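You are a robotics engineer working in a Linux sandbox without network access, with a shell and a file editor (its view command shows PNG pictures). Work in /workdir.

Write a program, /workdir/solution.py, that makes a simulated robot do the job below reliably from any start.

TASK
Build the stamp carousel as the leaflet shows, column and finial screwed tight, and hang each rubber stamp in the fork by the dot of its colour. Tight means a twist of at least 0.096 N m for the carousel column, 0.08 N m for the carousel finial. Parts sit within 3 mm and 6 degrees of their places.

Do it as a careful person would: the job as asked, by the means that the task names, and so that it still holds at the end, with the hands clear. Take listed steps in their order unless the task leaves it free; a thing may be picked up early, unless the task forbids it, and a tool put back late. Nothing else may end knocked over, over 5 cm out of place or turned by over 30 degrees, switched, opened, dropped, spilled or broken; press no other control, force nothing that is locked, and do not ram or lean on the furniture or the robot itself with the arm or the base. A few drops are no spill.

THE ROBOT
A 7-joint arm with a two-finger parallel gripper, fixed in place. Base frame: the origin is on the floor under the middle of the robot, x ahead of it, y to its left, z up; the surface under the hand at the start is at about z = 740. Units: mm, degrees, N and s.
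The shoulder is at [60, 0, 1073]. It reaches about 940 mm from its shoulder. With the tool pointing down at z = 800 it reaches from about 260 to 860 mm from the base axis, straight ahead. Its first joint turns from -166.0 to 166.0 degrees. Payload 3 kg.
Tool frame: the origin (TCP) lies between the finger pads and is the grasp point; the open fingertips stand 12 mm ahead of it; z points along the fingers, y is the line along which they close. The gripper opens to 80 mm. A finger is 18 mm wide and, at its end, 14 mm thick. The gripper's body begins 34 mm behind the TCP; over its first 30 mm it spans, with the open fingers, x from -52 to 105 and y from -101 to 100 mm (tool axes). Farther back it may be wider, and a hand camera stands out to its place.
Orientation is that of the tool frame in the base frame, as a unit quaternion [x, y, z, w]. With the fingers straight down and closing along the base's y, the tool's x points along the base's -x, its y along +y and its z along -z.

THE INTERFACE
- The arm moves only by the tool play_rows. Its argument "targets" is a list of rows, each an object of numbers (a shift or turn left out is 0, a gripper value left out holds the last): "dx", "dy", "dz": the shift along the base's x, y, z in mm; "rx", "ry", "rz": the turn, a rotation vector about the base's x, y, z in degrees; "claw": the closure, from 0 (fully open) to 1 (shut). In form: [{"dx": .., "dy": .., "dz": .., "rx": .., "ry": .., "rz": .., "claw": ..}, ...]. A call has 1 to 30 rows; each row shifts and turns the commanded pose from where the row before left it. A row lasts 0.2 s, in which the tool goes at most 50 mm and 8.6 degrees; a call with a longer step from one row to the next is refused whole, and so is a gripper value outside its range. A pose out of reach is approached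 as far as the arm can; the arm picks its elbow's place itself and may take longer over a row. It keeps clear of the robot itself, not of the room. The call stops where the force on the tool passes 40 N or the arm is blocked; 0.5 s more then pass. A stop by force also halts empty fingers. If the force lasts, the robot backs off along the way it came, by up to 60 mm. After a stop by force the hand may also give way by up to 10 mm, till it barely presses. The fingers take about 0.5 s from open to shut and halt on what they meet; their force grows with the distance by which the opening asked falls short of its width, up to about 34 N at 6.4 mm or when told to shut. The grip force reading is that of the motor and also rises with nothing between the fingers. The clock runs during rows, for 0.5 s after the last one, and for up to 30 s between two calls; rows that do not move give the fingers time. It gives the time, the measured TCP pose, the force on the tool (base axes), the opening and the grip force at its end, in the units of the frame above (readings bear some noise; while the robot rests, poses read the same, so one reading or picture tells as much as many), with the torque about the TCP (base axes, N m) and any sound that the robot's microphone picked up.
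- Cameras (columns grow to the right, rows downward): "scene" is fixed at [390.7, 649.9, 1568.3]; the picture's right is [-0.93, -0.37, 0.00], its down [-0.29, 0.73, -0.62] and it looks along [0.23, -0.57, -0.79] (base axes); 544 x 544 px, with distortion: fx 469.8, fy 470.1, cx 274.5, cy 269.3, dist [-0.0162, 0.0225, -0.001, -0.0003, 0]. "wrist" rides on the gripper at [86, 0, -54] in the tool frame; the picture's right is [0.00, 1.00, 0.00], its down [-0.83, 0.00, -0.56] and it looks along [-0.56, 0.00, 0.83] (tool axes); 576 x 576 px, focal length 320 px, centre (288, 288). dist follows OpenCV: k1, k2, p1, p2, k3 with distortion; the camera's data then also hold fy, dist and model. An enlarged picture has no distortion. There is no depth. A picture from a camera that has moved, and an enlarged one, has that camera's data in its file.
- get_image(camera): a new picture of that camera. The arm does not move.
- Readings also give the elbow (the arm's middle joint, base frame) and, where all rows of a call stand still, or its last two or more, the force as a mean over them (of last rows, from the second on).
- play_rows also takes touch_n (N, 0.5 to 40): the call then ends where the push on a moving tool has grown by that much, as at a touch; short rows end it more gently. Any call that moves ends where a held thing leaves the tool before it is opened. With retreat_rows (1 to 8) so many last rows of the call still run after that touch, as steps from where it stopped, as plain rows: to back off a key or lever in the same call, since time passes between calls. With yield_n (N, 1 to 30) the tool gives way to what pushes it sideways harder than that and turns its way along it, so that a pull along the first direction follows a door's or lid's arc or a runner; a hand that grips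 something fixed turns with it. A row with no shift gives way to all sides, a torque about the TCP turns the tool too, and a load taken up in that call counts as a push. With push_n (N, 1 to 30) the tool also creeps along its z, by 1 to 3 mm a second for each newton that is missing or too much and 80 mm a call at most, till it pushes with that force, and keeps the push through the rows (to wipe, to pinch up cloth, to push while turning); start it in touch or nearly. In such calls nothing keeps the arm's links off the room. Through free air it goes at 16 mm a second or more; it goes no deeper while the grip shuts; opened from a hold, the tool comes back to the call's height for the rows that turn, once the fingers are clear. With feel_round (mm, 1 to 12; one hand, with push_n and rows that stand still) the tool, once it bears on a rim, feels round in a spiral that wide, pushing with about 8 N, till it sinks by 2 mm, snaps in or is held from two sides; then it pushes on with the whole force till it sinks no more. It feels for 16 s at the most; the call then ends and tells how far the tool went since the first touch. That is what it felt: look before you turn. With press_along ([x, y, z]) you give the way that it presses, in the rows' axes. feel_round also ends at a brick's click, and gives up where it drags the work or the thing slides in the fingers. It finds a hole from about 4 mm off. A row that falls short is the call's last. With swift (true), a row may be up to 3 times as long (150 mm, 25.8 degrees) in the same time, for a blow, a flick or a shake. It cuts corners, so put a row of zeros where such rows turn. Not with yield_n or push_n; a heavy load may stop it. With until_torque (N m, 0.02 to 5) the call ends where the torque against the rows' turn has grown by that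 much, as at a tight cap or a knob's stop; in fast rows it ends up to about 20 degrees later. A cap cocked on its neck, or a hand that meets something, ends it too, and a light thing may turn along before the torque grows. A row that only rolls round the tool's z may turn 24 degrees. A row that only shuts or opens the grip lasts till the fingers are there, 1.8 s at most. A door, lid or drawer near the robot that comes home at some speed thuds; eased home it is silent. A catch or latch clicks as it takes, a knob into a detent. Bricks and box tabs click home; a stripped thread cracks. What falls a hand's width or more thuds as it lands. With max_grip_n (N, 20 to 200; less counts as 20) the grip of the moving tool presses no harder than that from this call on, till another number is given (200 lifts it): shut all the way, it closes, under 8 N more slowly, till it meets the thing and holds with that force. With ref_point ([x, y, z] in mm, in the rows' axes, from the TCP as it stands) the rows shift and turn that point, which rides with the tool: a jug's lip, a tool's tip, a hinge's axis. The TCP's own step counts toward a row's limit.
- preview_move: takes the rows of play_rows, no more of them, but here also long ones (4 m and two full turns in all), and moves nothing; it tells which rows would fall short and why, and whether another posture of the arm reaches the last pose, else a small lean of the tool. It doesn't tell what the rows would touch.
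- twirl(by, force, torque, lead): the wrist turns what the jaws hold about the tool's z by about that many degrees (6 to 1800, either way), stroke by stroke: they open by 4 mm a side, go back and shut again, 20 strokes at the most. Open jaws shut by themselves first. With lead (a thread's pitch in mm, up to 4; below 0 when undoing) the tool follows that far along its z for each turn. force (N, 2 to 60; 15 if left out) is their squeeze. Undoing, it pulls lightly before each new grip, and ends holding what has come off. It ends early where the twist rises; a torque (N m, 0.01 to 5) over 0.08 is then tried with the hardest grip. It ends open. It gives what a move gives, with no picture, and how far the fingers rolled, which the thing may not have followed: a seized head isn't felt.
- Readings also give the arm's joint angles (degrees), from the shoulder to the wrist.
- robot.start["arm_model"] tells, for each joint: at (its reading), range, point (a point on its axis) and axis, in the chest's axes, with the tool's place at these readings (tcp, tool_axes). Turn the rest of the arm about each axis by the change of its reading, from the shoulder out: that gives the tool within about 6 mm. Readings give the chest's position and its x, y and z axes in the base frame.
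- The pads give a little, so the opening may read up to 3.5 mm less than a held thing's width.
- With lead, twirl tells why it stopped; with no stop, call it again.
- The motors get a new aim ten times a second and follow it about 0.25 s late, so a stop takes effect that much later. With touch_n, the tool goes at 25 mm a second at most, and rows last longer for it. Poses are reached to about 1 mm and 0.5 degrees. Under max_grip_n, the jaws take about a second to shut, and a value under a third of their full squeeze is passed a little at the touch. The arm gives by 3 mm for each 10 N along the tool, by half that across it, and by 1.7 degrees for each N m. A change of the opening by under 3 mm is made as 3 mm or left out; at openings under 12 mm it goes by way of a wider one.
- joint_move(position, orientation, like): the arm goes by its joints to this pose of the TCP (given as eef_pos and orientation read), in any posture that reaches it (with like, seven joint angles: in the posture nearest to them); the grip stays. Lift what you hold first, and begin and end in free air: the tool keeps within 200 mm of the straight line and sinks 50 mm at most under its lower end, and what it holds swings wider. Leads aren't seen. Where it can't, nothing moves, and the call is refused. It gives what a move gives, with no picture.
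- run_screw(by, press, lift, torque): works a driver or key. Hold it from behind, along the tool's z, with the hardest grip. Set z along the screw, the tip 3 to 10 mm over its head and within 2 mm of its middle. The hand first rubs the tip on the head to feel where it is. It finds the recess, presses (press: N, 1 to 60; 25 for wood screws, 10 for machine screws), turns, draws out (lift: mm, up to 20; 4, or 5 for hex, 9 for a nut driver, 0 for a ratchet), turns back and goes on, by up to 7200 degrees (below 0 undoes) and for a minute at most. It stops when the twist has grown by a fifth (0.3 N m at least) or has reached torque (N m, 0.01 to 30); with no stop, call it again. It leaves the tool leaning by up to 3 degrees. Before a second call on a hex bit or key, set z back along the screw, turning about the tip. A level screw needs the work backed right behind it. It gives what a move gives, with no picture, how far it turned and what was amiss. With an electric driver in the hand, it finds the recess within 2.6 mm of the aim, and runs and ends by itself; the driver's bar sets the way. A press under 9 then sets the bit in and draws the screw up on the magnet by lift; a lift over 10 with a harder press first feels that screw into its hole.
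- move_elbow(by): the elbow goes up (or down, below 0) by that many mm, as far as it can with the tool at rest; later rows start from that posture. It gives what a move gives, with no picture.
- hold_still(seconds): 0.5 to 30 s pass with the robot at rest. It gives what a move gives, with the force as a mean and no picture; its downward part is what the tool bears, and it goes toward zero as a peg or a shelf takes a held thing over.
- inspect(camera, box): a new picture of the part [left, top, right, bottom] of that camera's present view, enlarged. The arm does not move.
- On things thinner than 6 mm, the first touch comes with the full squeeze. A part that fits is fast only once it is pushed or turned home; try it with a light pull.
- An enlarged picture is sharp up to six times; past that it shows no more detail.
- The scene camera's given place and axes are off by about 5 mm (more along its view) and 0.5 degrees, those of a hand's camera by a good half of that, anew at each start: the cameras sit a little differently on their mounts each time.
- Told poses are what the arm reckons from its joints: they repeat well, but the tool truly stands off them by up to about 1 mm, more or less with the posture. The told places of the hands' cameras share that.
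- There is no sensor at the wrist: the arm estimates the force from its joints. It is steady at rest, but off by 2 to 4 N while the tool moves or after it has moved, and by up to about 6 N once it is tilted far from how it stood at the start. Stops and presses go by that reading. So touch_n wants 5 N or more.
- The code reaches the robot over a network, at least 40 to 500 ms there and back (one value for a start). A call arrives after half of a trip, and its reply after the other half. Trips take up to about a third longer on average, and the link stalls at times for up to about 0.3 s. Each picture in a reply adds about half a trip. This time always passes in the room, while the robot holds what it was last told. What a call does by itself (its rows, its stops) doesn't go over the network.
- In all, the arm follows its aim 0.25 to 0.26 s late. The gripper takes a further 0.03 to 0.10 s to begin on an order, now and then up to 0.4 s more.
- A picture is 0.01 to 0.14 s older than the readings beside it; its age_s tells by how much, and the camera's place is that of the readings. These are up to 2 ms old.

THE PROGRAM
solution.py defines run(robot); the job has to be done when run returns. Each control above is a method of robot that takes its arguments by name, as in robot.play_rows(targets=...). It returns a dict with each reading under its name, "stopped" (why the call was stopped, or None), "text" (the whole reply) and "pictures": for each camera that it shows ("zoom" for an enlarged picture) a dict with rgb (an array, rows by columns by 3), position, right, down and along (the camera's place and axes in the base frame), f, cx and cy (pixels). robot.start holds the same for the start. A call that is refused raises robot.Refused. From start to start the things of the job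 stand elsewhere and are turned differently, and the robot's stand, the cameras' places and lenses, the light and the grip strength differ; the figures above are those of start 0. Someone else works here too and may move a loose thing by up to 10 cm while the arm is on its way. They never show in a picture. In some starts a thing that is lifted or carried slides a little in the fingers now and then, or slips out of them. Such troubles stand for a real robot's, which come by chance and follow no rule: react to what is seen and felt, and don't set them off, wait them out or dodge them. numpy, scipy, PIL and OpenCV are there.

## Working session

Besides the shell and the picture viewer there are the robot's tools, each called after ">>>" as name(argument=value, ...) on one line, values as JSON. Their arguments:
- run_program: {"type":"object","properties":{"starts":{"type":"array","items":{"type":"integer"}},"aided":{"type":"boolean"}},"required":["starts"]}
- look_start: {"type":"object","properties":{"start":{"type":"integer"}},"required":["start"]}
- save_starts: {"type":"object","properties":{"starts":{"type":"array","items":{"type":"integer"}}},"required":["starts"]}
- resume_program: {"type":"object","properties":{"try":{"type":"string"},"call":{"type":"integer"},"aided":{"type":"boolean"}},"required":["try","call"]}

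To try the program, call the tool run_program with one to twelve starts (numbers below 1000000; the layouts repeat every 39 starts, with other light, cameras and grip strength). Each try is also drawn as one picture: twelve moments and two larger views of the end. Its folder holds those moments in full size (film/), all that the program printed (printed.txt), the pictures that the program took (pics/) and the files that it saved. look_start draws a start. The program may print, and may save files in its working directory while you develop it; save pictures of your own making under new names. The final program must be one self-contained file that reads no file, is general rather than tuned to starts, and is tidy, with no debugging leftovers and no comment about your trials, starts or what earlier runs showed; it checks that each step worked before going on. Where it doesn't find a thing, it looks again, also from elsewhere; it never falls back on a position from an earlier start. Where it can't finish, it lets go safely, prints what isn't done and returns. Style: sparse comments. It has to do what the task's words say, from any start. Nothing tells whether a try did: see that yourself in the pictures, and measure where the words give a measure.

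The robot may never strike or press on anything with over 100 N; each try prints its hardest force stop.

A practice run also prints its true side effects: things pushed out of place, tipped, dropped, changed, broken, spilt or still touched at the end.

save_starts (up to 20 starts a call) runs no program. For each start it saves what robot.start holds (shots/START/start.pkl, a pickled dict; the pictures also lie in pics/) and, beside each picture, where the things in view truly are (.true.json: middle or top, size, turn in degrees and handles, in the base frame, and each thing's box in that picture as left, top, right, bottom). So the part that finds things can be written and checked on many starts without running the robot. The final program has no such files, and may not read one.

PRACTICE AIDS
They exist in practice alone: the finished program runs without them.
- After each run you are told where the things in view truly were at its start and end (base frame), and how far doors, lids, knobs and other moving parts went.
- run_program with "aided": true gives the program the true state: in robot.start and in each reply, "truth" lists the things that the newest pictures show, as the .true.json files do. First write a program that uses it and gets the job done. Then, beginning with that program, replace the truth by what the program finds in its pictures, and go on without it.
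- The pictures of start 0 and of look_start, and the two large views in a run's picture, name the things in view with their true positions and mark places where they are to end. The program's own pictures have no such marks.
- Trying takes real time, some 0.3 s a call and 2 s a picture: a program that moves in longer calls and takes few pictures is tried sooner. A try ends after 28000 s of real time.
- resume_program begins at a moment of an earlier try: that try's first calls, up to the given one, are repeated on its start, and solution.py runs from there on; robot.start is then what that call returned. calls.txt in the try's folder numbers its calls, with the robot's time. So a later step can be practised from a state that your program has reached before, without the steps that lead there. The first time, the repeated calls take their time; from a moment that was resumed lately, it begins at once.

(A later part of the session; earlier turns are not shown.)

```bash
cd /workdir; cat src/a_base.py src/b_arm.py
```

```text
"""Builds the stamp carousel and hangs the stamps. Units: mm, degrees, N."""
import contextlib
import copy
import functools
import itertools
import typing

import cv2
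import numpy as np
from scipy.ndimage import gaussian_filter1d
from scipy.optimize import linear_sum_assignment
from scipy.spatial.transform import Rotation

X, Y, Z = np.eye(3)
DOWN = np.diag([-1.0, 1.0, -1.0])


def turn(axis, degrees=1.0):
    return cv2.Rodrigues(np.radians(np.asarray(axis, float) * degrees))[0]


def rotvec(R):
    return np.degrees(Rotation.from_matrix(R).as_rotvec())


def norm(v):
    return float(np.linalg.norm(v))


def unit(v):
    return np.asarray(v, float) / max(norm(v), 1e-9)


def flat(v):
    return np.array([v[0], v[1], 0.0])


def heading(degrees):
    return np.array([np.cos(np.radians(degrees)), np.sin(np.radians(degrees)), 0.0])


def bearing(v):
    return float(np.degrees(np.arctan2(v[1], v[0])))


def wrap(degrees):
    return (degrees + 180.0) % 360.0 - 180.0


def swing(a, b):
    """The shortest rotation that takes direction a to direction b."""
    axis = np.cross(a, b)
    return turn(unit(axis), np.degrees(np.arctan2(norm(axis), a @ b)))


def tool(facing, lean=0.0):
    """Fingers down, camera looking along `facing`, fingertips swung that way by `lean`."""
    return turn(Z, facing) @ turn(Y, -lean) @ DOWN


def lathe(profile, at=(0, 0), sides=36):
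    angles = np.linspace(0, 2 * np.pi, sides, endpoint=False)
    return np.vstack([np.c_[at[0] + r * np.cos(angles), at[1] + r * np.sin(angles), np.full(sides, z)]
                      for r, z in profile])


def cuboid(xs, ys, zs):
    return np.array(list(itertools.product(xs, ys, zs)), float)


def ring(radius, height, count=8, phase=0.0):
    return [radius * heading(phase + 360 * i / count) + height * Z for i in range(count)]


# The hand, in the tool frame. Finger shapes are for the +y finger of shut jaws.
LENS = np.array([86.0, 0.0, -53.6])
LENS_AXES = turn(Y, -34.22) @ np.array([Y, -X, Z]).T
FINGER_SHAPES = [cuboid((-9.5, 9.5), (0, 14.5), (-7, 12.5)),
                 np.vstack([cuboid((-10, 10), (7, 15), (-6,)), cuboid((-12, 12), (8, 26), (-24, -36))])]
PALM_FACE = cuboid((-18, 18), (-100, 100), (-60, -34))
FINGER_BALLS = np.array([(x, y, z, 4.0) for x in (-5, 5) for y, z in
                         ((4, 8), (10, 8), (4, -2), (10, -2), (14, -11), (18, -18), (21, -25), (21, -32))])
HAND_BALLS = np.array([(0, y, z, r) for y in range(-84, 85, 14) for z, r in ((-53, 20), (-76, 24), (-100, 24))]
                      + [(-43, y, z, 11) for y in (-9, 9) for z in (-54, -65, -76)]
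                      + [(95, 0, -66, 22), (72, 0, -76, 10), (56, 0, -83, 10), (40, 0, -90, 10)]
                      + [(0, 0, z, 48) for z in (-135, -165, -200, -235)]
                      + [(*v, 26) for v in ring(66, -130)], float)

# Log brightness, log red over blue and log greenness, each less that of the table top.
PAINTS = {"white": (0.65, 0.23, 0.02), "black": (-0.7, 0.31, -0.04), "yellow": (0.15, 1.55, 0.52),
          "orange": (-0.15, 1.52, 0.04), "red": (-0.3, 1.32, -0.47), "brown": (-0.45, 0.7, -0.05),
          "pink": (0.35, 0.5, -0.37), "purple": (-0.2, -0.03, -0.58), "blue": (-0.15, -0.72, -0.16),
          "green": (-0.28, 0.19, 0.6)}
TONES = dict(PAINTS, beech=(-0.05, 0.8, 0.04), walnut=(-0.42, 0.7, -0.11), brass=(0.0, 0.95, 0.15),
             iron=(-0.5, 0.28, -0.01), steel=(0.05, 0.26, 0.01), paper=(0.6, 0.36, 0.05))
BLENDS = {"dot": tuple(PAINTS), "vivid": ("yellow", "orange", "red", "pink", "purple", "blue", "green")}
GREY = np.float32([0.25, 0.0])

STUD_TOP, BOSS_TOP = 42.0, 28.0
COLUMN_LENGTH, FLANGE_TOP, SPINDLE_TOP = 150.6, 100.0, 139.6
PLATE, HUB_TOP, COLLAR_HEIGHT = 3.6, 29.5, 8.5
DOT_RADIUS, SEAT_RADIUS, RIM_RADIUS = 58.0, 81.5, 104.0
KNOB_BASE = 46.2
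CLEAR_HEIGHT = 85.0  # over the tops of standing stamps
LIFT = 9.0  # of a knob over the wheel, to pass the bumps of its fork

# Convex pieces as (stuff, corners); later ones are drawn over earlier ones.
SHAPES = {
    "foot": [("iron", lathe([(65.7, 1.8), (65.7, 5.7), (63.7, 8.6)], sides=72)),
             ("steel", lathe([(4, BOSS_TOP), (4, 39), (2.8, STUD_TOP)]))],
    "column": [("walnut", lathe([(15.9, 0), (15.9, 5), (11.35, 10)])),
               ("walnut", lathe([(11.35, 10), (11.35, 87.6)])),
               ("walnut", lathe([(11.35, 87.6), (17.85, 95.8), (17.85, FLANGE_TOP)])),
               ("steel", lathe([(4.9, FLANGE_TOP), (4.9, 138.3), (4.3, SPINDLE_TOP)])),
               ("steel", lathe([(2.8, SPINDLE_TOP), (2.8, 149.3), (1.5, COLUMN_LENGTH)]))],
    "wheel": [("dot", lathe([(9.47, PLATE)], at)) for at in ring(DOT_RADIUS, 0, 10)]
             + [("steel", lathe([(14, PLATE), (14, 27.4), (13, HUB_TOP)])), ("hole", lathe([(5.28, HUB_TOP)]))],
    "collar": [("brass", lathe([(11.9, 7.6), (11.6, 8.3)])), ("hole", lathe([(5.34, 7.7)]))],
    "finial": [("walnut", lathe([(10.5, 0), (12.35, 1.6), (12.45, 15.4), (10.4, 21.9), (4.9, 28), (1, 29.9)]))],
    "stamp": [("beech", cuboid((-18.8, 18.8), (-8.8, 8.8), (2.5, 15.1))),
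              ("paint", lathe([(6.45, 15.1), (4.47, 18.1)])), ("paint", lathe([(4.47, 18), (4.47, 46)])),
              ("paint", lathe([(9, 44.5), (11.95, 49.2), (11.97, 63.3), (9, 69.4), (0.5, 71.3)]))],
    "leaflet": [("paper", np.array([(x, y, z) for x, z in ((0, 2), (150, 266)) for y in (-212, 212)], float))],
}
SHAPES["knob"] = SHAPES["stamp"][-1:]
# Cylinders (radius, bottom, top), some drawn out along x and y, that enclose each kind of part.
SOLIDS = {
    "foot": [(66, 0, 10), (42, 0, 16), (21, 0, BOSS_TOP), (4, 0, STUD_TOP)],
    "column": [(16, 0, 9), (11.5, 0, 90), (18, 90, FLANGE_TOP), (5, 0, COLUMN_LENGTH)],
    "wheel": [(RIM_RADIUS, 0, PLATE), (14, 0, HUB_TOP)],
    "collar": [(12, 0, COLLAR_HEIGHT)],
    "finial": [(12.5, 0, 30)],
    "stamp": [(2, 0, 15, 17, 7), (6, 0, 45), (12, 45, 72)],
}
# Ways of resting on the table: attitude, height of the origin, period of the yaw.
RESTS = {
    "foot": [(np.eye(3), 0, 0)],
    "column": [(turn(Y, 88.3), 14.5, 360), (np.eye(3), 0, 0)],
    "wheel": [(np.eye(3), 0, 36)],
    "collar": [(np.eye(3), 0, 0)],
    "finial": [(np.eye(3), 0, 0), (turn(Y, 90), 12.4, 360)],
    "stamp": [(np.eye(3), 0, 180), (turn(Y, 86) @ turn(Z, 90), 8.7, 360), (turn(Y, 98), 19, 360)],
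    "leaflet": [(np.eye(3), 0, 360)],
}
# Where each kind is gripped: height of the pads' middle, and the diameter there.
GRIPS = {"column": (120, 9.8), "wheel": (20, 28), "collar": (4, 24), "finial": (9, 25), "stamp": (59, 24)}
# Points where a part's colour should show (weight over 0) or should not (under 0).
MARKS = {
    "foot": [("iron", v, 1) for v in ring(50, 11) + ring(30, 16, 4)] + [("table", v, 1) for v in ring(82, 0, 12)],
    "column": [("walnut", z * Z, 1) for z in (8, 25, 42, 59, 76, 93)] + [("steel", z * Z, 0.5) for z in (112, 130)]
              + [("walnut", v, -0.5) for v in cuboid((0,), (-26, 26), (20, 50, 80))]
              + [("walnut", z * Z, -0.5) for z in (-18, 125)],
    "wheel": [("vivid", v, 1) for v in ring(DOT_RADIUS, PLATE, 10)]
             + [("vivid", v, -0.5) for v in ring(DOT_RADIUS, PLATE, 10, 18) + ring(86, PLATE, 10, 18)],
    "collar": [("brass", v, 1) for v in ring(8.5, 8)] + [("brass", v, -1) for v in ring(19, 8)],
    "finial": [("walnut", v, 1) for v in ring(5, 15, 4)] + [("walnut", v, -0.5) for v in ring(23, 15)],
    "stamp": [("paint", v, 1) for v in ring(5, 58, 4)] + [("paint", v, -0.5) for v in ring(25, 58)]
             + [("beech", v, 0.7) for v in cuboid((-13, 13), (0,), (12,))],
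    "leaflet": [("paper", np.array([0.57 * z, y, z]), 1) for z in (10, 45) for y in (-196, -150, -25, 25, 150, 196)]
               + [("paper", np.array([-18.0, y, 0]), -1) for y in (-196, -100, 0, 100, 196)]
               + [("paper", np.array([0.57 * z, y, z]), -1) for z in (10, 45) for y in (-230, 230)],
}


class Trouble(Exception):
    """A step did not go as planned and may be tried again."""


class NoWay(Trouble):
    """A pose cannot be reached; nothing has moved."""


class Part:
    def __init__(self, kind, colour=None):
        self.kind, self.colour = kind, colour
        self.name = f"{colour} {kind}" if colour else kind
        self.p, self.R = None, np.eye(3)
        self.fitted, self.lost_near, self.failed_grips = False, None, []
        self.label_known = False  # once it is, a stamp's label is on its +y side

    def at(self, p, R=None):
        other = copy.copy(self)
        other.p, other.R = np.array(p, float), self.R if R is None else R
        return other

    def forget(self, near=None):
        self.lost_near = near if near is not None else self.lost_near if self.p is None else self.middle
        self.p, self.fitted, self.label_known = None, False, False

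    def world(self, local):
        return self.p + np.asarray(local, float) @ self.R.T

    @property
    def upright(self):
        return self.R[2, 2] > 0.8

    @property
    def middle(self):
        return self.world(Z * max(points[:, 2].max() for _, points in SHAPES[self.kind]) / 2)

    @property
    def lowest(self):
        return self.hull_points()[:, 2].min()

    def pieces(self):
        return [(self.colour if stuff == "paint" else stuff, self.world(points)) for stuff, points in SHAPES[self.kind]]

    def distance(self, points):
        local = (points - self.p) @ self.R
        x, y, z = local.T
        if self.kind == "leaflet":
            return np.max([0.492 * z - 0.871 * x - 4, abs(y) - 218, z - 270, x - 200], axis=0)
        gaps = [np.stack([np.hypot(*np.maximum(abs(local[:, :2]) - (drawn or 0), 0).T) - r, np.maximum(low - z, z - high)])
                for r, low, high, *drawn in SOLIDS[self.kind]]
        return np.min([np.linalg.norm(np.maximum(g, 0), axis=0) + np.minimum(g.max(0), 0) for g in gaps], axis=0)

    def hull_points(self):
        return self.world(hull_points(self.kind))


@functools.cache
def hull_points(kind):
    points = []
    for r, low, high, *drawn in SOLIDS[kind]:
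        circles = lathe([(r, z) for z in np.linspace(low, high, 2 + int((high - low) / 20))], sides=8 + 4 * int(r / 12))
        points.append(circles + np.sign(circles.round(3)) * ([*drawn, 0] if drawn else 0))
    return np.vstack(points)


class Arm:
    """Kinematics of the arm, from the model that the robot gives at the start."""

    def __init__(self, start):
        model = start["arm_model"]
        axes = np.array(start["chest axes"], float).T
        origin = np.array(start["chest position"], float)
        self.zero = np.array(model["at"], float)
        self.low, self.high = np.array(model["range"], float).T + [[6], [-6]]
        self.low[3] = 30.0  # the elbow is straight just short of this
        self.points = np.array(model["point"], float) @ axes.T + origin
        self.axes = np.array([unit(axes @ a) for a in model["axis"]])
        self.tcp = axes @ model["tcp"] + origin
        self.frame = Rotation.from_matrix(axes @ np.array(model["tool_axes"], float).T).as_matrix()
        self.base = flat(self.points[0])

    def forward(self, q):
        R, t, points, axes = np.eye(3), np.zeros(3), [], []
        for point, axis, angle in zip(self.points, self.axes, q - self.zero):
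            points.append(R @ point + t)
            axes.append(R @ axis)
            R = R @ turn(axis, angle)
            t = points[-1] - R @ point
        return R @ self.tcp + t, R @ self.frame, np.array(points), np.array(axes)

    def solve(self, p, R, q, relax=0):
        """Joint angles near q for a tool pose, or None. For `relax` steps the elbow is drawn upright."""
        q = np.array(q, float)
        for i in range(40):
            tcp, frame, points, axes = self.forward(q)
            error = np.r_[(p - tcp) / 300, cv2.Rodrigues(R @ frame.T)[0].ravel()]
            if norm(error) < 1.5e-3 and i >= relax:
                return q
            J = np.vstack([np.cross(axes, tcp - points).T / 300, axes.T])
            error *= min(1, 0.4 / max(norm(error), 1e-9))
            pull = np.zeros(7)
            pull[2] = -0.8 * np.radians(q[2]) * (i < relax)
            for _ in range(2):
                inverse = J.T @ np.linalg.inv(J @ J.T + 1e-3 * np.eye(6))
                step = np.degrees(inverse @ (error - J @ pull) + pull)
                stuck = (q + step < self.low) | (q + step > self.high)
                if not stuck.any():
                    break
                J[:, stuck] = 0
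            q = np.clip(q + step * min(1, 25 / max(abs(step).max(), 1e-9)), self.low, self.high)
        return None

    def posture(self, p, R):
        """An elbow-up posture for a tool pose, or None."""
        if norm(p - 207 * R[:, 2] - self.points[0]) > 812:
            return None
        azimuth, middle = bearing(p - self.base), (self.low[6] + self.high[6]) / 2
        roll = middle + wrap(azimuth - bearing(R[:, 1]) + 90 - middle)
        q = self.solve(p, R, [azimuth, 15, 0, 115, 0, 50, roll], relax=8)
        return q if q is not None and abs(q[2]) < 60 and q[3] > 37 and abs(q[4]) < 125 else None

    def strain(self, q):
        """How awkward a posture is: small in the middle of the joints' ranges."""
        edges = np.minimum(q - self.low, self.high - q)
        return np.maximum(30 - edges, 0).sum() / 3 + abs(q[4]) / 15 + max(25 - q[5], 0) / 3

    def balls(self, q):
        """Balls (x, y, z, radius) that enclose the forearm and the wrist."""
        _, _, points, axes = self.forward(q)
        elbow, wrist = points[3], points[5]
        spine = [(*(wrist + share * (elbow - wrist)), 66) for share in np.linspace(0, 1, 7)]
        cheeks = [(*(wrist + share * (elbow - wrist) + side * axes[5]), 52) for side in (-70, 70) for share in (0, 0.2)]
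        return np.array(spine + cheeks + [(*(wrist + points[6]) / 2, 62)])


class Hand:
    """The robot's controls, in absolute poses."""

    def __init__(self, robot):
        self.robot, self.arm, self.camera = robot, Arm(robot.start), Camera()
        self.still = True
        self.note(robot.start)

    def note(self, reply, aim=None):
        self.reply, self.stopped = reply, reply["stopped"]
        self.p, self.R = np.array(reply["eef_pos"], float), Rotation.from_quat(reply["orientation"]).as_matrix()
        self.q, self.width = np.array(reply["joint angles"], float), reply["width"]
        self.force = np.array(reply["wrist_force"], float)
        miss = np.inf if aim is None or self.stopped else norm(aim[0] - self.p)
        self.aim = aim if miss < 2.5 else (self.p, self.R)
        return miss < 14

    def call(self, control, aim=None, **arguments):
        self.still = control == "hold_still"
        try:
            return self.note(getattr(self.robot, control)(**arguments), aim)
        except self.robot.Refused as refusal:
            raise Trouble(f"{control} was refused: {refusal}") from None

    def follow(self, poses, **options):
        for first in range(0, len(poses), 30):
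            rows, (p, R) = [], self.aim
            for next_p, next_R in poses[first:first + 30]:
                change = np.r_[next_p - p, rotvec(next_R @ R.T)]
                rows.append(dict(zip(("dx", "dy", "dz", "rx", "ry", "rz"), change.tolist())))
                p, R = next_p, next_R
            if not self.call("play_rows", (p, R), targets=rows, **options):
                return False
        return True

    def line(self, p, R=None, speed=120, **options):
        start_p, start_R = self.aim
        spin = rotvec((start_R if R is None else R) @ start_R.T)
        count = 1 + int(max(norm(p - start_p) / (0.2 * speed), norm(spin) / 7))
        steps = [0.4] + [1] * (count - 1) + [0.6, 0.25] if speed > 30 else [1] * count
        shares = np.cumsum(steps) / sum(steps)
        return self.follow([(start_p + s * (p - start_p), turn(s * spin) @ start_R) for s in shares], **options)

    def shift(self, by, speed=120, **options):
        return self.line(self.aim[0] + by, None, speed, **options)

    def orbit(self, centre, angle, rate=8):
        """Turns the tool about the upright line through `centre`."""
        start_p, start_R = self.aim
        steps = [0.25, 0.6] + [1] * (1 + int(abs(angle) / (0.2 * rate))) + [0.7, 0.4, 0.2]
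        turns = [turn(Z, share * angle) for share in np.cumsum(steps) / sum(steps)]
        return self.follow([(centre + R @ (start_p - centre), R @ start_R) for R in turns])

    def joints(self, p, R, q):
        """Goes straight through joint space: in one move or, if that is refused, row by row."""
        try:
            return self.call("joint_move", (p, R), position=p.tolist(),
                             orientation=Rotation.from_matrix(R).as_quat().tolist(), like=q.tolist())
        except Trouble:
            path = np.linspace(self.q, q, 3 + int(abs(q - self.q) @ [2, 2, 2, 2, 1, 1, 1] / 5))
            return self.follow([self.arm.forward(step)[:2] for step in path[1:-1]] + [(p, R)])

    def jaws(self, width):
        self.call("play_rows", self.aim, targets=[{"claw": float(np.clip(1 - width / 80, 0, 1))}])

    def shut_on(self, diameter):
        self.jaws(0)
        return diameter - 4 < self.width < diameter + 2

    def come_to_rest(self):
        if not self.still:
            self.call("hold_still", self.aim, seconds=0.5)

    def picture(self):
        self.come_to_rest()
        return View(self.robot.get_image(camera="wrist")["pictures"]["wrist"], self.camera, self.width)

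    def close_up(self, points, margin=10):
        """An enlarged picture that takes in the given points."""
        self.come_to_rest()
        local = ((points - self.p) @ self.R - LENS) @ LENS_AXES
        depth = np.maximum(local[:, 2:], 30)
        uv, pad = 288 + 320 * local[:, :2] / depth, 320 * margin / depth
        low, high = np.clip((uv - pad).min(0), 0, 576), np.clip((uv + pad).max(0), 0, 576)
        half = int(np.clip((high - low).max() / 2, 56, 288))
        if half > 260:
            return self.picture()
        u, v = np.clip((low + high) / 2, half, 576 - half).astype(int).tolist()
        reply = self.robot.inspect(camera="wrist", box=[u - half, v - half, u + half, v + half])
        return View(reply["pictures"]["zoom"], self.camera, self.width)
```

```bash
cd /workdir; cat src/c_vision.py
```

```text
def sample(image, uv):
    points = np.asarray(uv, np.float32).reshape(-1, 2)
    count = len(points)
    points = np.vstack([points, np.zeros((512 - count % 512, 2), np.float32)]).reshape(-1, 512, 2)
    values = cv2.remap(image, points, None, cv2.INTER_LINEAR, borderMode=cv2.BORDER_REPLICATE)
    return values.reshape(-1, *image.shape[2:])[:count].reshape(*uv.shape[:-1], *image.shape[2:])


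def log_tones(rgb):
    r, g, b = np.moveaxis(np.log(rgb + np.float32(4)), -1, 0)
    return np.stack([(r + g + b) / 3, r - b, g - (r + b) / 2], -1)


def mismatch(tones, stuff, shade=0.0):
    """Squared distance of colours from a material's, with room for shade and sheen."""
    light, chroma = tones[..., 0], tones[..., 1:]
    if stuff == "table":
        return (np.maximum(abs(chroma[..., 0] + 0.06) - 0.15, 0) / 0.05) ** 2 + (chroma[..., 1] / 0.1) ** 2
    if stuff in BLENDS:
        return functools.reduce(np.minimum, (mismatch(tones, paint, shade) for paint in BLENDS[stuff]))
    own = np.float32(TONES[stuff][1:]) - GREY
    strength = np.clip((chroma - GREY) @ own / max(own @ own, 1e-6), 0.7, 1.3)
    off = ((chroma - GREY - strength[..., None] * own) ** 2).sum(-1) / (0.085 + 0.07 * norm(own)) ** 2
    return off + (np.maximum(abs(light - TONES[stuff][0] + shade / 2) - 0.25 - shade / 2, 0) / 0.2) ** 2


def likeness(tones, stuff, shade=0.0):
    return np.exp(-0.5 * mismatch(tones, stuff, shade))


class Camera:
    """What is learnt about a camera: how it truly sits on its mount, and how the table looks to it."""

    def __init__(self):
        self.mount = np.zeros(6)
        self.table_tone = np.zeros(3, np.float32)

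    def balance(self, views):
        tones = np.vstack([log_tones(v.rgb[:v.size * 2 // 3:3, ::3]).reshape(-1, 3) for v in views])
        self.table_tone = np.median(tones[tones[:, 1] < np.percentile(tones[:, 1], 60)], axis=0)


class View:
    def __init__(self, picture, camera, width=None):
        self.rgb = np.ascontiguousarray(picture["rgb"], np.uint8)
        self.told = np.array(picture["position"], float)
        self.axes = Rotation.from_matrix(np.array([picture[k] for k in ("right", "down", "along")]).T).as_matrix()
        self.f, self.size = picture["f"], len(self.rgb)
        self.centre = np.array([picture["cx"], picture["cy"]]) - 0.5
        self.camera, self.width = camera, width
        self.hand_R = self.axes @ LENS_AXES.T
        self.hand_p = self.told - self.hand_R @ LENS
        r, g, b = np.moveaxis(np.float32(self.rgb), -1, 0)
        self.signal = np.dstack([(r + g + b) / 3, 1.5 * (r - b), 1.5 * (g - (r + b) / 2)])
        self.grains = {}

    @property
    def eye(self):
        return self.told + self.axes @ self.camera.mount[:3]

    @property
    def R(self):
        return self.axes @ turn(self.camera.mount[3:])

    def project(self, points):
        local = (points - self.eye) @ self.R
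        return self.centre + self.f * local[..., :2] / np.maximum(local[..., 2:], 1.0)

    def scale(self, point):
        return self.f / max((point - self.eye) @ self.R[:, 2], 1.0)

    def holds(self, uv, margin=3):
        return ((uv >= margin) & (uv <= np.array(self.rgb.shape[1::-1]) - 1 - margin)).all(-1)

    def tones(self, uv=None):
        return log_tones(self.rgb if uv is None else sample(self.rgb, uv)) - self.camera.table_tone

    def hand(self):
        if self.width is None:
            return []
        pieces = [(shape + Y * self.width / 2) * [1, side, 1] for shape in FINGER_SHAPES for side in (-1, 1)]
        return [Hull(self, self.hand_p + piece @ self.hand_R.T) for piece in pieces + [PALM_FACE]]

    def open_area(self, screens):
        """255 where the picture looks downward, past the hand and past the screens (convex sets of points)."""
        v, u = np.ogrid[:self.size, :self.rgb.shape[1]]
        right, down, along = self.R[2]
        area = 255 * np.uint8(right * (u - self.centre[0]) + down * (v - self.centre[1]) + along * self.f < 0)
        for hull in self.hand():
            cv2.fillConvexPoly(area, hull.corners.astype(np.int32), 0)
        area = cv2.erode(area, np.ones((17, 17), np.uint8))
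        for points in screens:
            if ((points - self.eye) @ self.R[:, 2]).min() > 10:
                cv2.fillConvexPoly(area, Hull(self, points).corners.astype(np.int32), 0)
        return cv2.erode(area, np.ones((5, 5), np.uint8))

    def grain(self, blur):
        """Edge direction (as a doubled angle) times edge strength, 0 to 1."""
        blur = round(2 * min(max(blur, 0.5), 6)) / 2
        if blur not in self.grains:
            smooth = cv2.GaussianBlur(self.signal, (0, 0), blur)
            gx, gy = (cv2.Sobel(smooth, cv2.CV_32F, *d) * ((blur + 0.7) / 8) for d in ((1, 0), (0, 1)))
            xx, yy, xy = (gx * gx).sum(2), (gy * gy).sum(2), (gx * gy).sum(2)
            total = xx + yy + (0.03 * smooth[..., 0] + 1.5) ** 2
            self.grains = {blur: np.dstack([(xx - yy) / total, 2 * xy / total])}
        return self.grains[blur]

    def edges(self, uv, normals, reach):
        """How far along its normal each point is from the nearest strong edge, and how sure that edge is."""
        step = max(0.5, reach / 14)
        count = int(reach / step) + 4
        steps = np.arange(-count, count + 1) * step
        across = np.array([-1, 0, 1])[:, None, None, None] * max(step, 0.8) * (normals[:, None, ::-1] * [1, -1])
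        profile = sample(self.signal, uv[:, None] + steps[:, None] * normals[:, None] + across).mean(0)
        profile = gaussian_filter1d(profile, 1.2, axis=1, mode="nearest")
        slope = np.linalg.norm(profile[:, 2:] - profile[:, :-2], axis=2)
        peaks = (slope[:, 1:-1] >= slope[:, :-2]) & (slope[:, 1:-1] > slope[:, 2:])
        floor = 0.02 * profile[:, count, :1] + 1.5
        merit = peaks * np.sqrt(np.maximum(slope[:, 1:-1] - floor, 0)) * np.exp(-(steps[2:-2] / reach) ** 2)
        best, rows = merit.argmax(1) + 1, np.arange(len(uv))
        left, middle, right = (slope[rows, best + k] for k in (-1, 0, 1))
        shift = np.clip(0.5 * (right - left) / np.maximum(2 * middle - left - right, 1e-6), -0.5, 0.5)
        sure = np.clip(middle / floor[:, 0] - 1, 0, 1) * (merit.max(1) > 0)
        return steps[best + 1] + shift * step, sure


class Hull:
    def __init__(self, view, points):
        uv = view.project(points)
        self.first = cv2.convexHull(uv.astype(np.float32), returnPoints=False).ravel()
        self.second = np.roll(self.first, -1)
        self.corners = uv[self.first]
        sides = uv[self.second] - self.corners
        self.lengths = np.maximum(np.linalg.norm(sides, axis=1), 1e-9)
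        self.normals = sides[:, ::-1] * [1, -1] / self.lengths[:, None]
        self.offsets = (self.normals * self.corners).sum(1)

    def outside(self, uv):
        return (uv @ self.normals.T - self.offsets).max(-1)


def outline(view, part, others=()):
    """Points on the part's visible edges, their outward normals in the picture, and the stuff inside them."""
    scale = view.scale(part.middle)
    spots, normals, stuffs = np.zeros((0, 3)), np.zeros((0, 2)), np.zeros(0, object)
    if scale > view.f / 40:
        return spots, normals, stuffs
    pieces = part.pieces()
    hulls = [Hull(view, points) for _, points in pieces]
    step = max(scale * (1.0 if len(pieces) < 5 else 2.0), 1.5, max(h.lengths.sum() for h in hulls) / 150)
    for i, (hull, (stuff, points)) in enumerate(zip(hulls, pieces)):
        ends = np.cumsum(hull.lengths)
        along = np.arange(step / 2, ends[-1], step)
        side = np.searchsorted(ends, along)
        share = ((ends[side] - along) / hull.lengths[side])[:, None]
        new = points[hull.first[side]] * share + points[hull.second[side]] * (1 - share)
        uv = view.project(new)
        keep = view.holds(uv)
        for j, other in enumerate(hulls):
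            if j > i or (j < i and pieces[j][0] == stuff):
                keep &= other.outside(uv + hull.normals[side] * 0.15 * scale) > 0
        spots, normals = np.vstack([spots, new[keep]]), np.vstack([normals, hull.normals[side][keep]])
        stuffs = np.r_[stuffs, [stuff] * keep.sum()]
    uv = view.project(spots)
    keep = np.ones(len(uv), bool)
    for hull in view.hand():
        keep &= hull.outside(uv) > 1 + 0.5 * scale
    sight = unit(part.middle - view.eye)
    for other in others:
        if other.kind == "wheel":
            local, eye = (spots - other.p) @ other.R, (view.eye - other.p) @ other.R
            crossing = local + (eye - local) * (-local[:, 2:] / np.maximum(eye[2] - local[:, 2:], 1))
            keep &= (eye[2] < 0) | (local[:, 2] > 0) | (np.hypot(*crossing.T[:2]) > RIM_RADIUS)
        offset = other.middle - part.middle
        if offset @ sight < 0 and norm(np.cross(offset, sight)) < 130:
            for _, points in other.pieces():
                keep &= Hull(view, points).outside(uv) > 1
    return spots[keep], normals[keep], stuffs[keep]


def seek(part, views, span, step, turns=(np.eye(3),), plane=(X, Y), pivot=None, others=(), floors=()):
    """Moves the part to the shift, turn and floor at which its outline lies best on the pictures' edges."""
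    ticks = np.arange(-round(span / step), round(span / step) + 1) * step
    shifts = np.array(list(itertools.product(ticks, ticks))) @ np.array(plane)
    pivot = part.middle if pivot is None else pivot
    best = (-1.0, part.p, part.R)
    for R, floor in itertools.product(turns, floors or [None]):
        trial = part.at(pivot + R @ (part.p - pivot), R @ part.R)
        if floor is not None:
            trial.p[2] += floor - trial.lowest
        total, count = np.zeros(len(shifts)), 10
        for view in views:
            spots, normals, _ = outline(view, trial, others)
            if len(spots):
                skip = 1 + len(spots) // 70
                (nx, ny), spots = normals[::skip].T, spots[::skip]
                grain = sample(view.grain(0.6 * step * view.scale(pivot)), view.project(spots + shifts[:, None]))
                total += skip * (grain[..., 0] @ (nx * nx - ny * ny) + grain[..., 1] @ (2 * nx * ny))
                count += skip * len(spots)
        if total.max() / count > best[0]:
            best = (total.max() / count, trial.p + shifts[total.argmax()], trial.R)
    _, part.p, part.R = best


def adjust(sightings, slack, reaches, frame=np.eye(3), others=(), camera=None):
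    """Fits the poses of (part, views) pairs to edges; with a camera, also its mount and the table's height."""
    spread = np.r_[np.tile(slack, len(sightings)), [4, 4, 5, 0.4, 0.4, 0.4, 1.0] if camera else np.zeros(7)] + 1e-4
    moved = np.zeros(len(spread))
    if camera:
        moved[-7:-1] = camera.mount
    for reach in reaches:
        H, b = np.diag(spread ** -2.0), -moved / spread ** 2
        for i, (part, views) in enumerate(sightings):
            slots = np.r_[6 * i:6 * i + 6, -7:0]
            for view in views:
                spots, normals, _ = outline(view, part, others)
                if len(spots) < 5:
                    continue
                uv, scale = view.project(spots), view.scale(part.middle)
                window = max(reach, 1.5 / scale)
                gaps, sure = view.edges(uv, normals, window * scale)
                gaps = gaps / scale
                g = np.stack([((view.project(spots + 0.01 * e) - uv) * normals).sum(1) for e in np.eye(3)], 1)
                g /= 0.01 * scale
                J = np.c_[g @ frame, np.radians(np.cross(spots - part.middle, g)) @ frame,
                          -g @ view.axes, -np.radians(np.cross(spots - view.eye, g)) @ view.axes, g[:, 2]]
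                weights = sure / (1 + (gaps / (0.35 * window)) ** 2) ** 2 / (0.3 ** 2 + (0.6 / scale) ** 2)
                H[np.ix_(slots, slots)] += J.T @ (J * weights[:, None])
                b[slots] += J.T @ (weights * gaps)
        change = np.linalg.solve(H, b)
        moved += change
        for (part, _), own in zip(sightings, change[:-7].reshape(-1, 6)):
            R, middle = turn(frame @ own[3:]), part.middle
            part.p, part.R = middle + R @ (part.p - middle) + frame @ own[:3] + change[-1] * Z, R @ part.R
        if camera:
            camera.mount = camera.mount + change[-7:-1]
    return moved[-1]


def agreement(part, views, others=()):
    """The share of the outline that lies on edges, and how well the colours just inside it match."""
    hits, colours = [np.zeros(8)], [np.zeros(3)]
    for view in views:
        spots, normals, stuffs = outline(view, part, others)
        if len(spots) < 5:
            continue
        uv, scale = view.project(spots), view.scale(part.middle)
        near = max(0.5 * scale, 0.9)
        gaps, sure = view.edges(uv, normals, 2 * near + 0.7)
        hits.append((gaps < near) * (gaps > -near - 0.7) * np.minimum(2 * sure, 1))  # blur eats into dark things
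        tones = view.tones(uv - normals * max(3 * scale, 2))
        for stuff in set(stuffs) - {"hole", "steel"}:
            colours.append(likeness(tones[stuffs == stuff], stuff, shade=0.6))
    return np.concatenate(hits).mean(), np.concatenate(colours).mean()


def settle(part, views, span, yaws=(0,), others=()):
    """Finds a part that rests within `span` of where it is thought to be."""
    step = max(span / 6, 0.8)
    seek(part, views, span, step, [turn(Z, yaw) for yaw in yaws], others=others)
    tip = 0 if part.upright else 1.5
    adjust([(part, views)], [5, 5, tip / 2, tip, tip, 10], [2 * step, 1.5, 1, 0.7, 0.6], others=others)
    return agreement(part, views, others)


def settle_propped(part, views, floor, yaws, others):
    """Finds a part that leans or lies on something, near where it is thought to be."""
    views = sorted(views, key=lambda view: -len(outline(view, part, others)[0]))[:4]
    tips = [turn((a, b, 0)) for a in range(-24, 25, 8) for b in range(-24, 25, 8) if np.hypot(a, b) < 28]
    for _ in range(2):
        seek(part, views, 21, 3, tips, others=others, floors=(floor, floor + 10, floor + 20))
        seek(part, views, 15, 3, [turn(part.R[:, 2] if part.upright else Z, yaw) for yaw in yaws], others=others)
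        tips = [turn((a, b, 0)) for a in range(-12, 13, 4) for b in range(-12, 13, 4)]
    adjust([(part, views)], [8, 8, 8, 8, 8, 10], [6, 5, 4, 3, 2, 1.5, 1, 0.7, 0.6], others=others)
    return agreement(part, views, others) if part.lowest > floor - 3 else (0, 0)


def read_label(stamp, view):
    """Turns the stamp's frame so that its label is on the +y side, if the picture shows a long side."""
    sight = unit(view.eye - stamp.world(9 * Z)) @ stamp.R
    face = view.project(stamp.world(cuboid(np.linspace(-11, 11, 12), (8.8 * np.sign(sight[1]),), (7.5, 9, 10.5))))
    wood = view.project(stamp.world(cuboid((-16, -13, 13, 16), np.sign(sight[1]) * np.array([3, 6]), (15.1,))))
    if abs(sight[1]) < 0.25 or not view.holds(face).all():
        return
    light, warmth, _ = view.tones(face).T
    paleness = np.median(view.tones(wood)[:, 1]) - np.median(warmth)
    pattern = np.percentile(light, 90) - np.percentile(light, 10)
    print("   label", stamp.name, round(paleness + pattern, 2), sight)  #D
    if (paleness + pattern > 0.42) != (sight[1] > 0):
        stamp.R = stamp.R @ turn(Z, 180)
    stamp.label_known = True


class Dots:
    """The colours of the wheel's dots, in the order of the wheel's frame."""

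    def __init__(self, wheel, views):
        self.tones, _ = self.read(wheel, views)
        costs = np.array([np.sqrt(mismatch(self.tones, paint)) for paint in PAINTS])
        self.angles = dict(zip(PAINTS, 36.0 * linear_sum_assignment(costs)[1]))
        print("   dots", sorted(self.angles, key=self.angles.get))  #D

    @staticmethod
    def read(wheel, views, others=()):
        spots = wheel.world([[dot + v for v in ring(5, 0, 6)] for dot in ring(DOT_RADIUS, PLATE, 10)])
        samples = [[] for _ in spots]
        for view in views:
            uv = view.project(spots)
            seen = view.holds(uv)
            for hull in view.hand() + [Hull(view, points) for other in others for _, points in other.pieces()]:
                seen &= hull.outside(uv) > 2
            for tones, mask, kept in zip(view.tones(uv), seen, samples):
                kept.extend(tones[mask])
        seen = np.array([len(kept) > 2 for kept in samples])
        return np.array([np.median(kept, axis=0) if kept else np.zeros(3) for kept in samples]), seen

    def align(self, wheel, views, others=()):
        """Turns the wheel's frame by whole forks till the colours are in their places."""
        tones, seen = self.read(wheel, views, others)
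        if seen.sum() >= 4:
            costs = [np.linalg.norm((tones - np.roll(self.tones, k, 0))[seen] * [0.5, 1, 1], axis=1).mean()
                     for k in range(10)]
            if min(costs) < 0.7 * costs[0]:
                wheel.R = wheel.R @ turn(Z, 36 * np.argmin(costs))
                print("   realigned", np.round(costs, 2))  #D


class Chart:
    """Several views laid over each other on a grid across the table, at any height."""
    CELL = 3.0

    def __init__(self, views, table, low, high, screens=()):
        self.views, self.table = views, table
        self.low = np.array(low[:2], float)
        self.size = tuple(int((high[i] - low[i]) / self.CELL) for i in (0, 1))
        self.areas = [view.open_area(screens) for view in views]
        self.maps, self.layers = {}, {}

    def overlay(self, images, height):
        total = np.zeros(self.size[::-1], np.float32)
        for view, image in zip(self.views, images):
            lens = np.array([[view.f, 0, view.centre[0]], [0, view.f, view.centre[1]], [0, 0, 1]])
            plane = np.c_[self.CELL * X, self.CELL * Y, np.r_[self.low, self.table + height] - view.eye]
            total += cv2.warpPerspective(image, lens @ view.R.T @ plane, self.size,
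                                         flags=cv2.INTER_LINEAR | cv2.WARP_INVERSE_MAP)
        return total / 255

    def layer(self, stuff, height=0.0):
        height = 4 * round(height / 4)
        if (stuff, height) not in self.layers:
            if stuff not in self.maps:
                self.maps[stuff] = [np.uint8(likeness(v.tones(), stuff) * a) for v, a in zip(self.views, self.areas)]
            self.layers[stuff, height] = self.overlay(self.maps[stuff], height) / (self.overlay(self.areas, height) + 0.3)
        return self.layers[stuff, height]

    def top(self):
        """Corners of the table top, as far as it is seen."""
        mask = cv2.morphologyEx((self.layer("table") > 0.45).astype(np.uint8), cv2.MORPH_OPEN, np.ones((5, 5)))
        contours = cv2.findContours(mask, cv2.RETR_EXTERNAL, cv2.CHAIN_APPROX_SIMPLE)[0]
        if not contours:
            raise Trouble("the table top is not in view")
        return (cv2.convexHull(max(contours, key=cv2.contourArea))[:, 0] * self.CELL + self.low).astype(np.float32)

    def guesses(self, part, rest, count=4):
        attitude, lift, period = rest
        marks = MARKS[part.kind]
        yaws = np.arange(0, period, {36: 6, 180: 45, 360: 10}[period]) if period else [0]
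        width, height = self.size
        best, best_yaw = np.full((height, width), -9, np.float32), np.zeros((height, width), np.float32)
        for yaw in yaws:
            score = np.zeros((height, width), np.float32)
            for stuff, spot, weight in marks:
                spot = turn(Z, yaw) @ attitude @ spot + lift * Z
                layer = self.layer(part.colour if stuff == "paint" else stuff, max(spot[2], 0))
                dx, dy = np.round(spot[:2] / self.CELL).astype(int)
                if abs(dx) < width and abs(dy) < height:
                    score[max(-dy, 0):height - max(dy, 0), max(-dx, 0):width - max(dx, 0)] += (
                        weight * layer[max(dy, 0):height - max(-dy, 0), max(dx, 0):width - max(-dx, 0)])
            best_yaw[score > best] = yaw
            best = np.maximum(best, score)
        best /= sum(weight for _, _, weight in marks if weight > 0)
        found = []
        while len(found) < count and best.max() > max([0.08] + [0.5 * score for score, _ in found]):
            row, col = np.unravel_index(best.argmax(), best.shape)
            p = np.r_[self.low + self.CELL * np.array([col, row]), self.table + lift]
            found.append((best[row, col], part.at(p, turn(Z, best_yaw[row, col]) @ attitude)))
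            cv2.circle(best, (int(col), int(row)), 7, -9, -1)
        return found

    def find(self, part, others, top, least=0.5, props=True):
        """The best-supported pose of the part that is within `top` and not taken by another, or None."""
        self.maps, self.layers = {}, {}
        spans = {0: (0,), 36: range(-18, 18, 3), 180: range(-75, 91, 15), 360: range(-16, 17, 4)}
        guesses = [(score, guess, spans[rest[2]]) for rest in RESTS[part.kind] for score, guess in self.guesses(part, rest)
                   if cv2.pointPolygonTest(top, tuple(guess.middle[:2]), False) >= 0]
        guesses.sort(key=lambda item: -item[0])
        best, best_merit, best_edge = None, 0.0, 0.0
        for propped in (False, True):
            if propped and (best_edge > 0.7 or not props):
                break
            for score, guess, yaws in guesses[:4] if propped else guesses:
                if best_merit > score * 0.9 or (propped and score < 0.15):
                    break
                trial = guess.at(guess.p)
                if propped:
                    edge, colour = settle_propped(trial, self.views, self.table, yaws, others)
                    edge -= 0.12
                else:
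                    edge, colour = settle(trial, self.views, 18 if part.kind == "leaflet" else 9, yaws, others)
                gaps = [other.distance(trial.middle[None])[0] + 12 * (other.kind == "leaflet") for other in others]
                if propped: print("   propped", part.name, round(score, 2), round(edge, 2), round(colour, 2), trial.p, trial.R[:, 2], round(best_edge, 2))  #D
                if edge > least and colour > 0.25 and min(gaps, default=9) > 2 and score * edge ** 2 > best_merit:
                    best, best_merit, best_edge = trial, score * edge ** 2, edge
        return best
```

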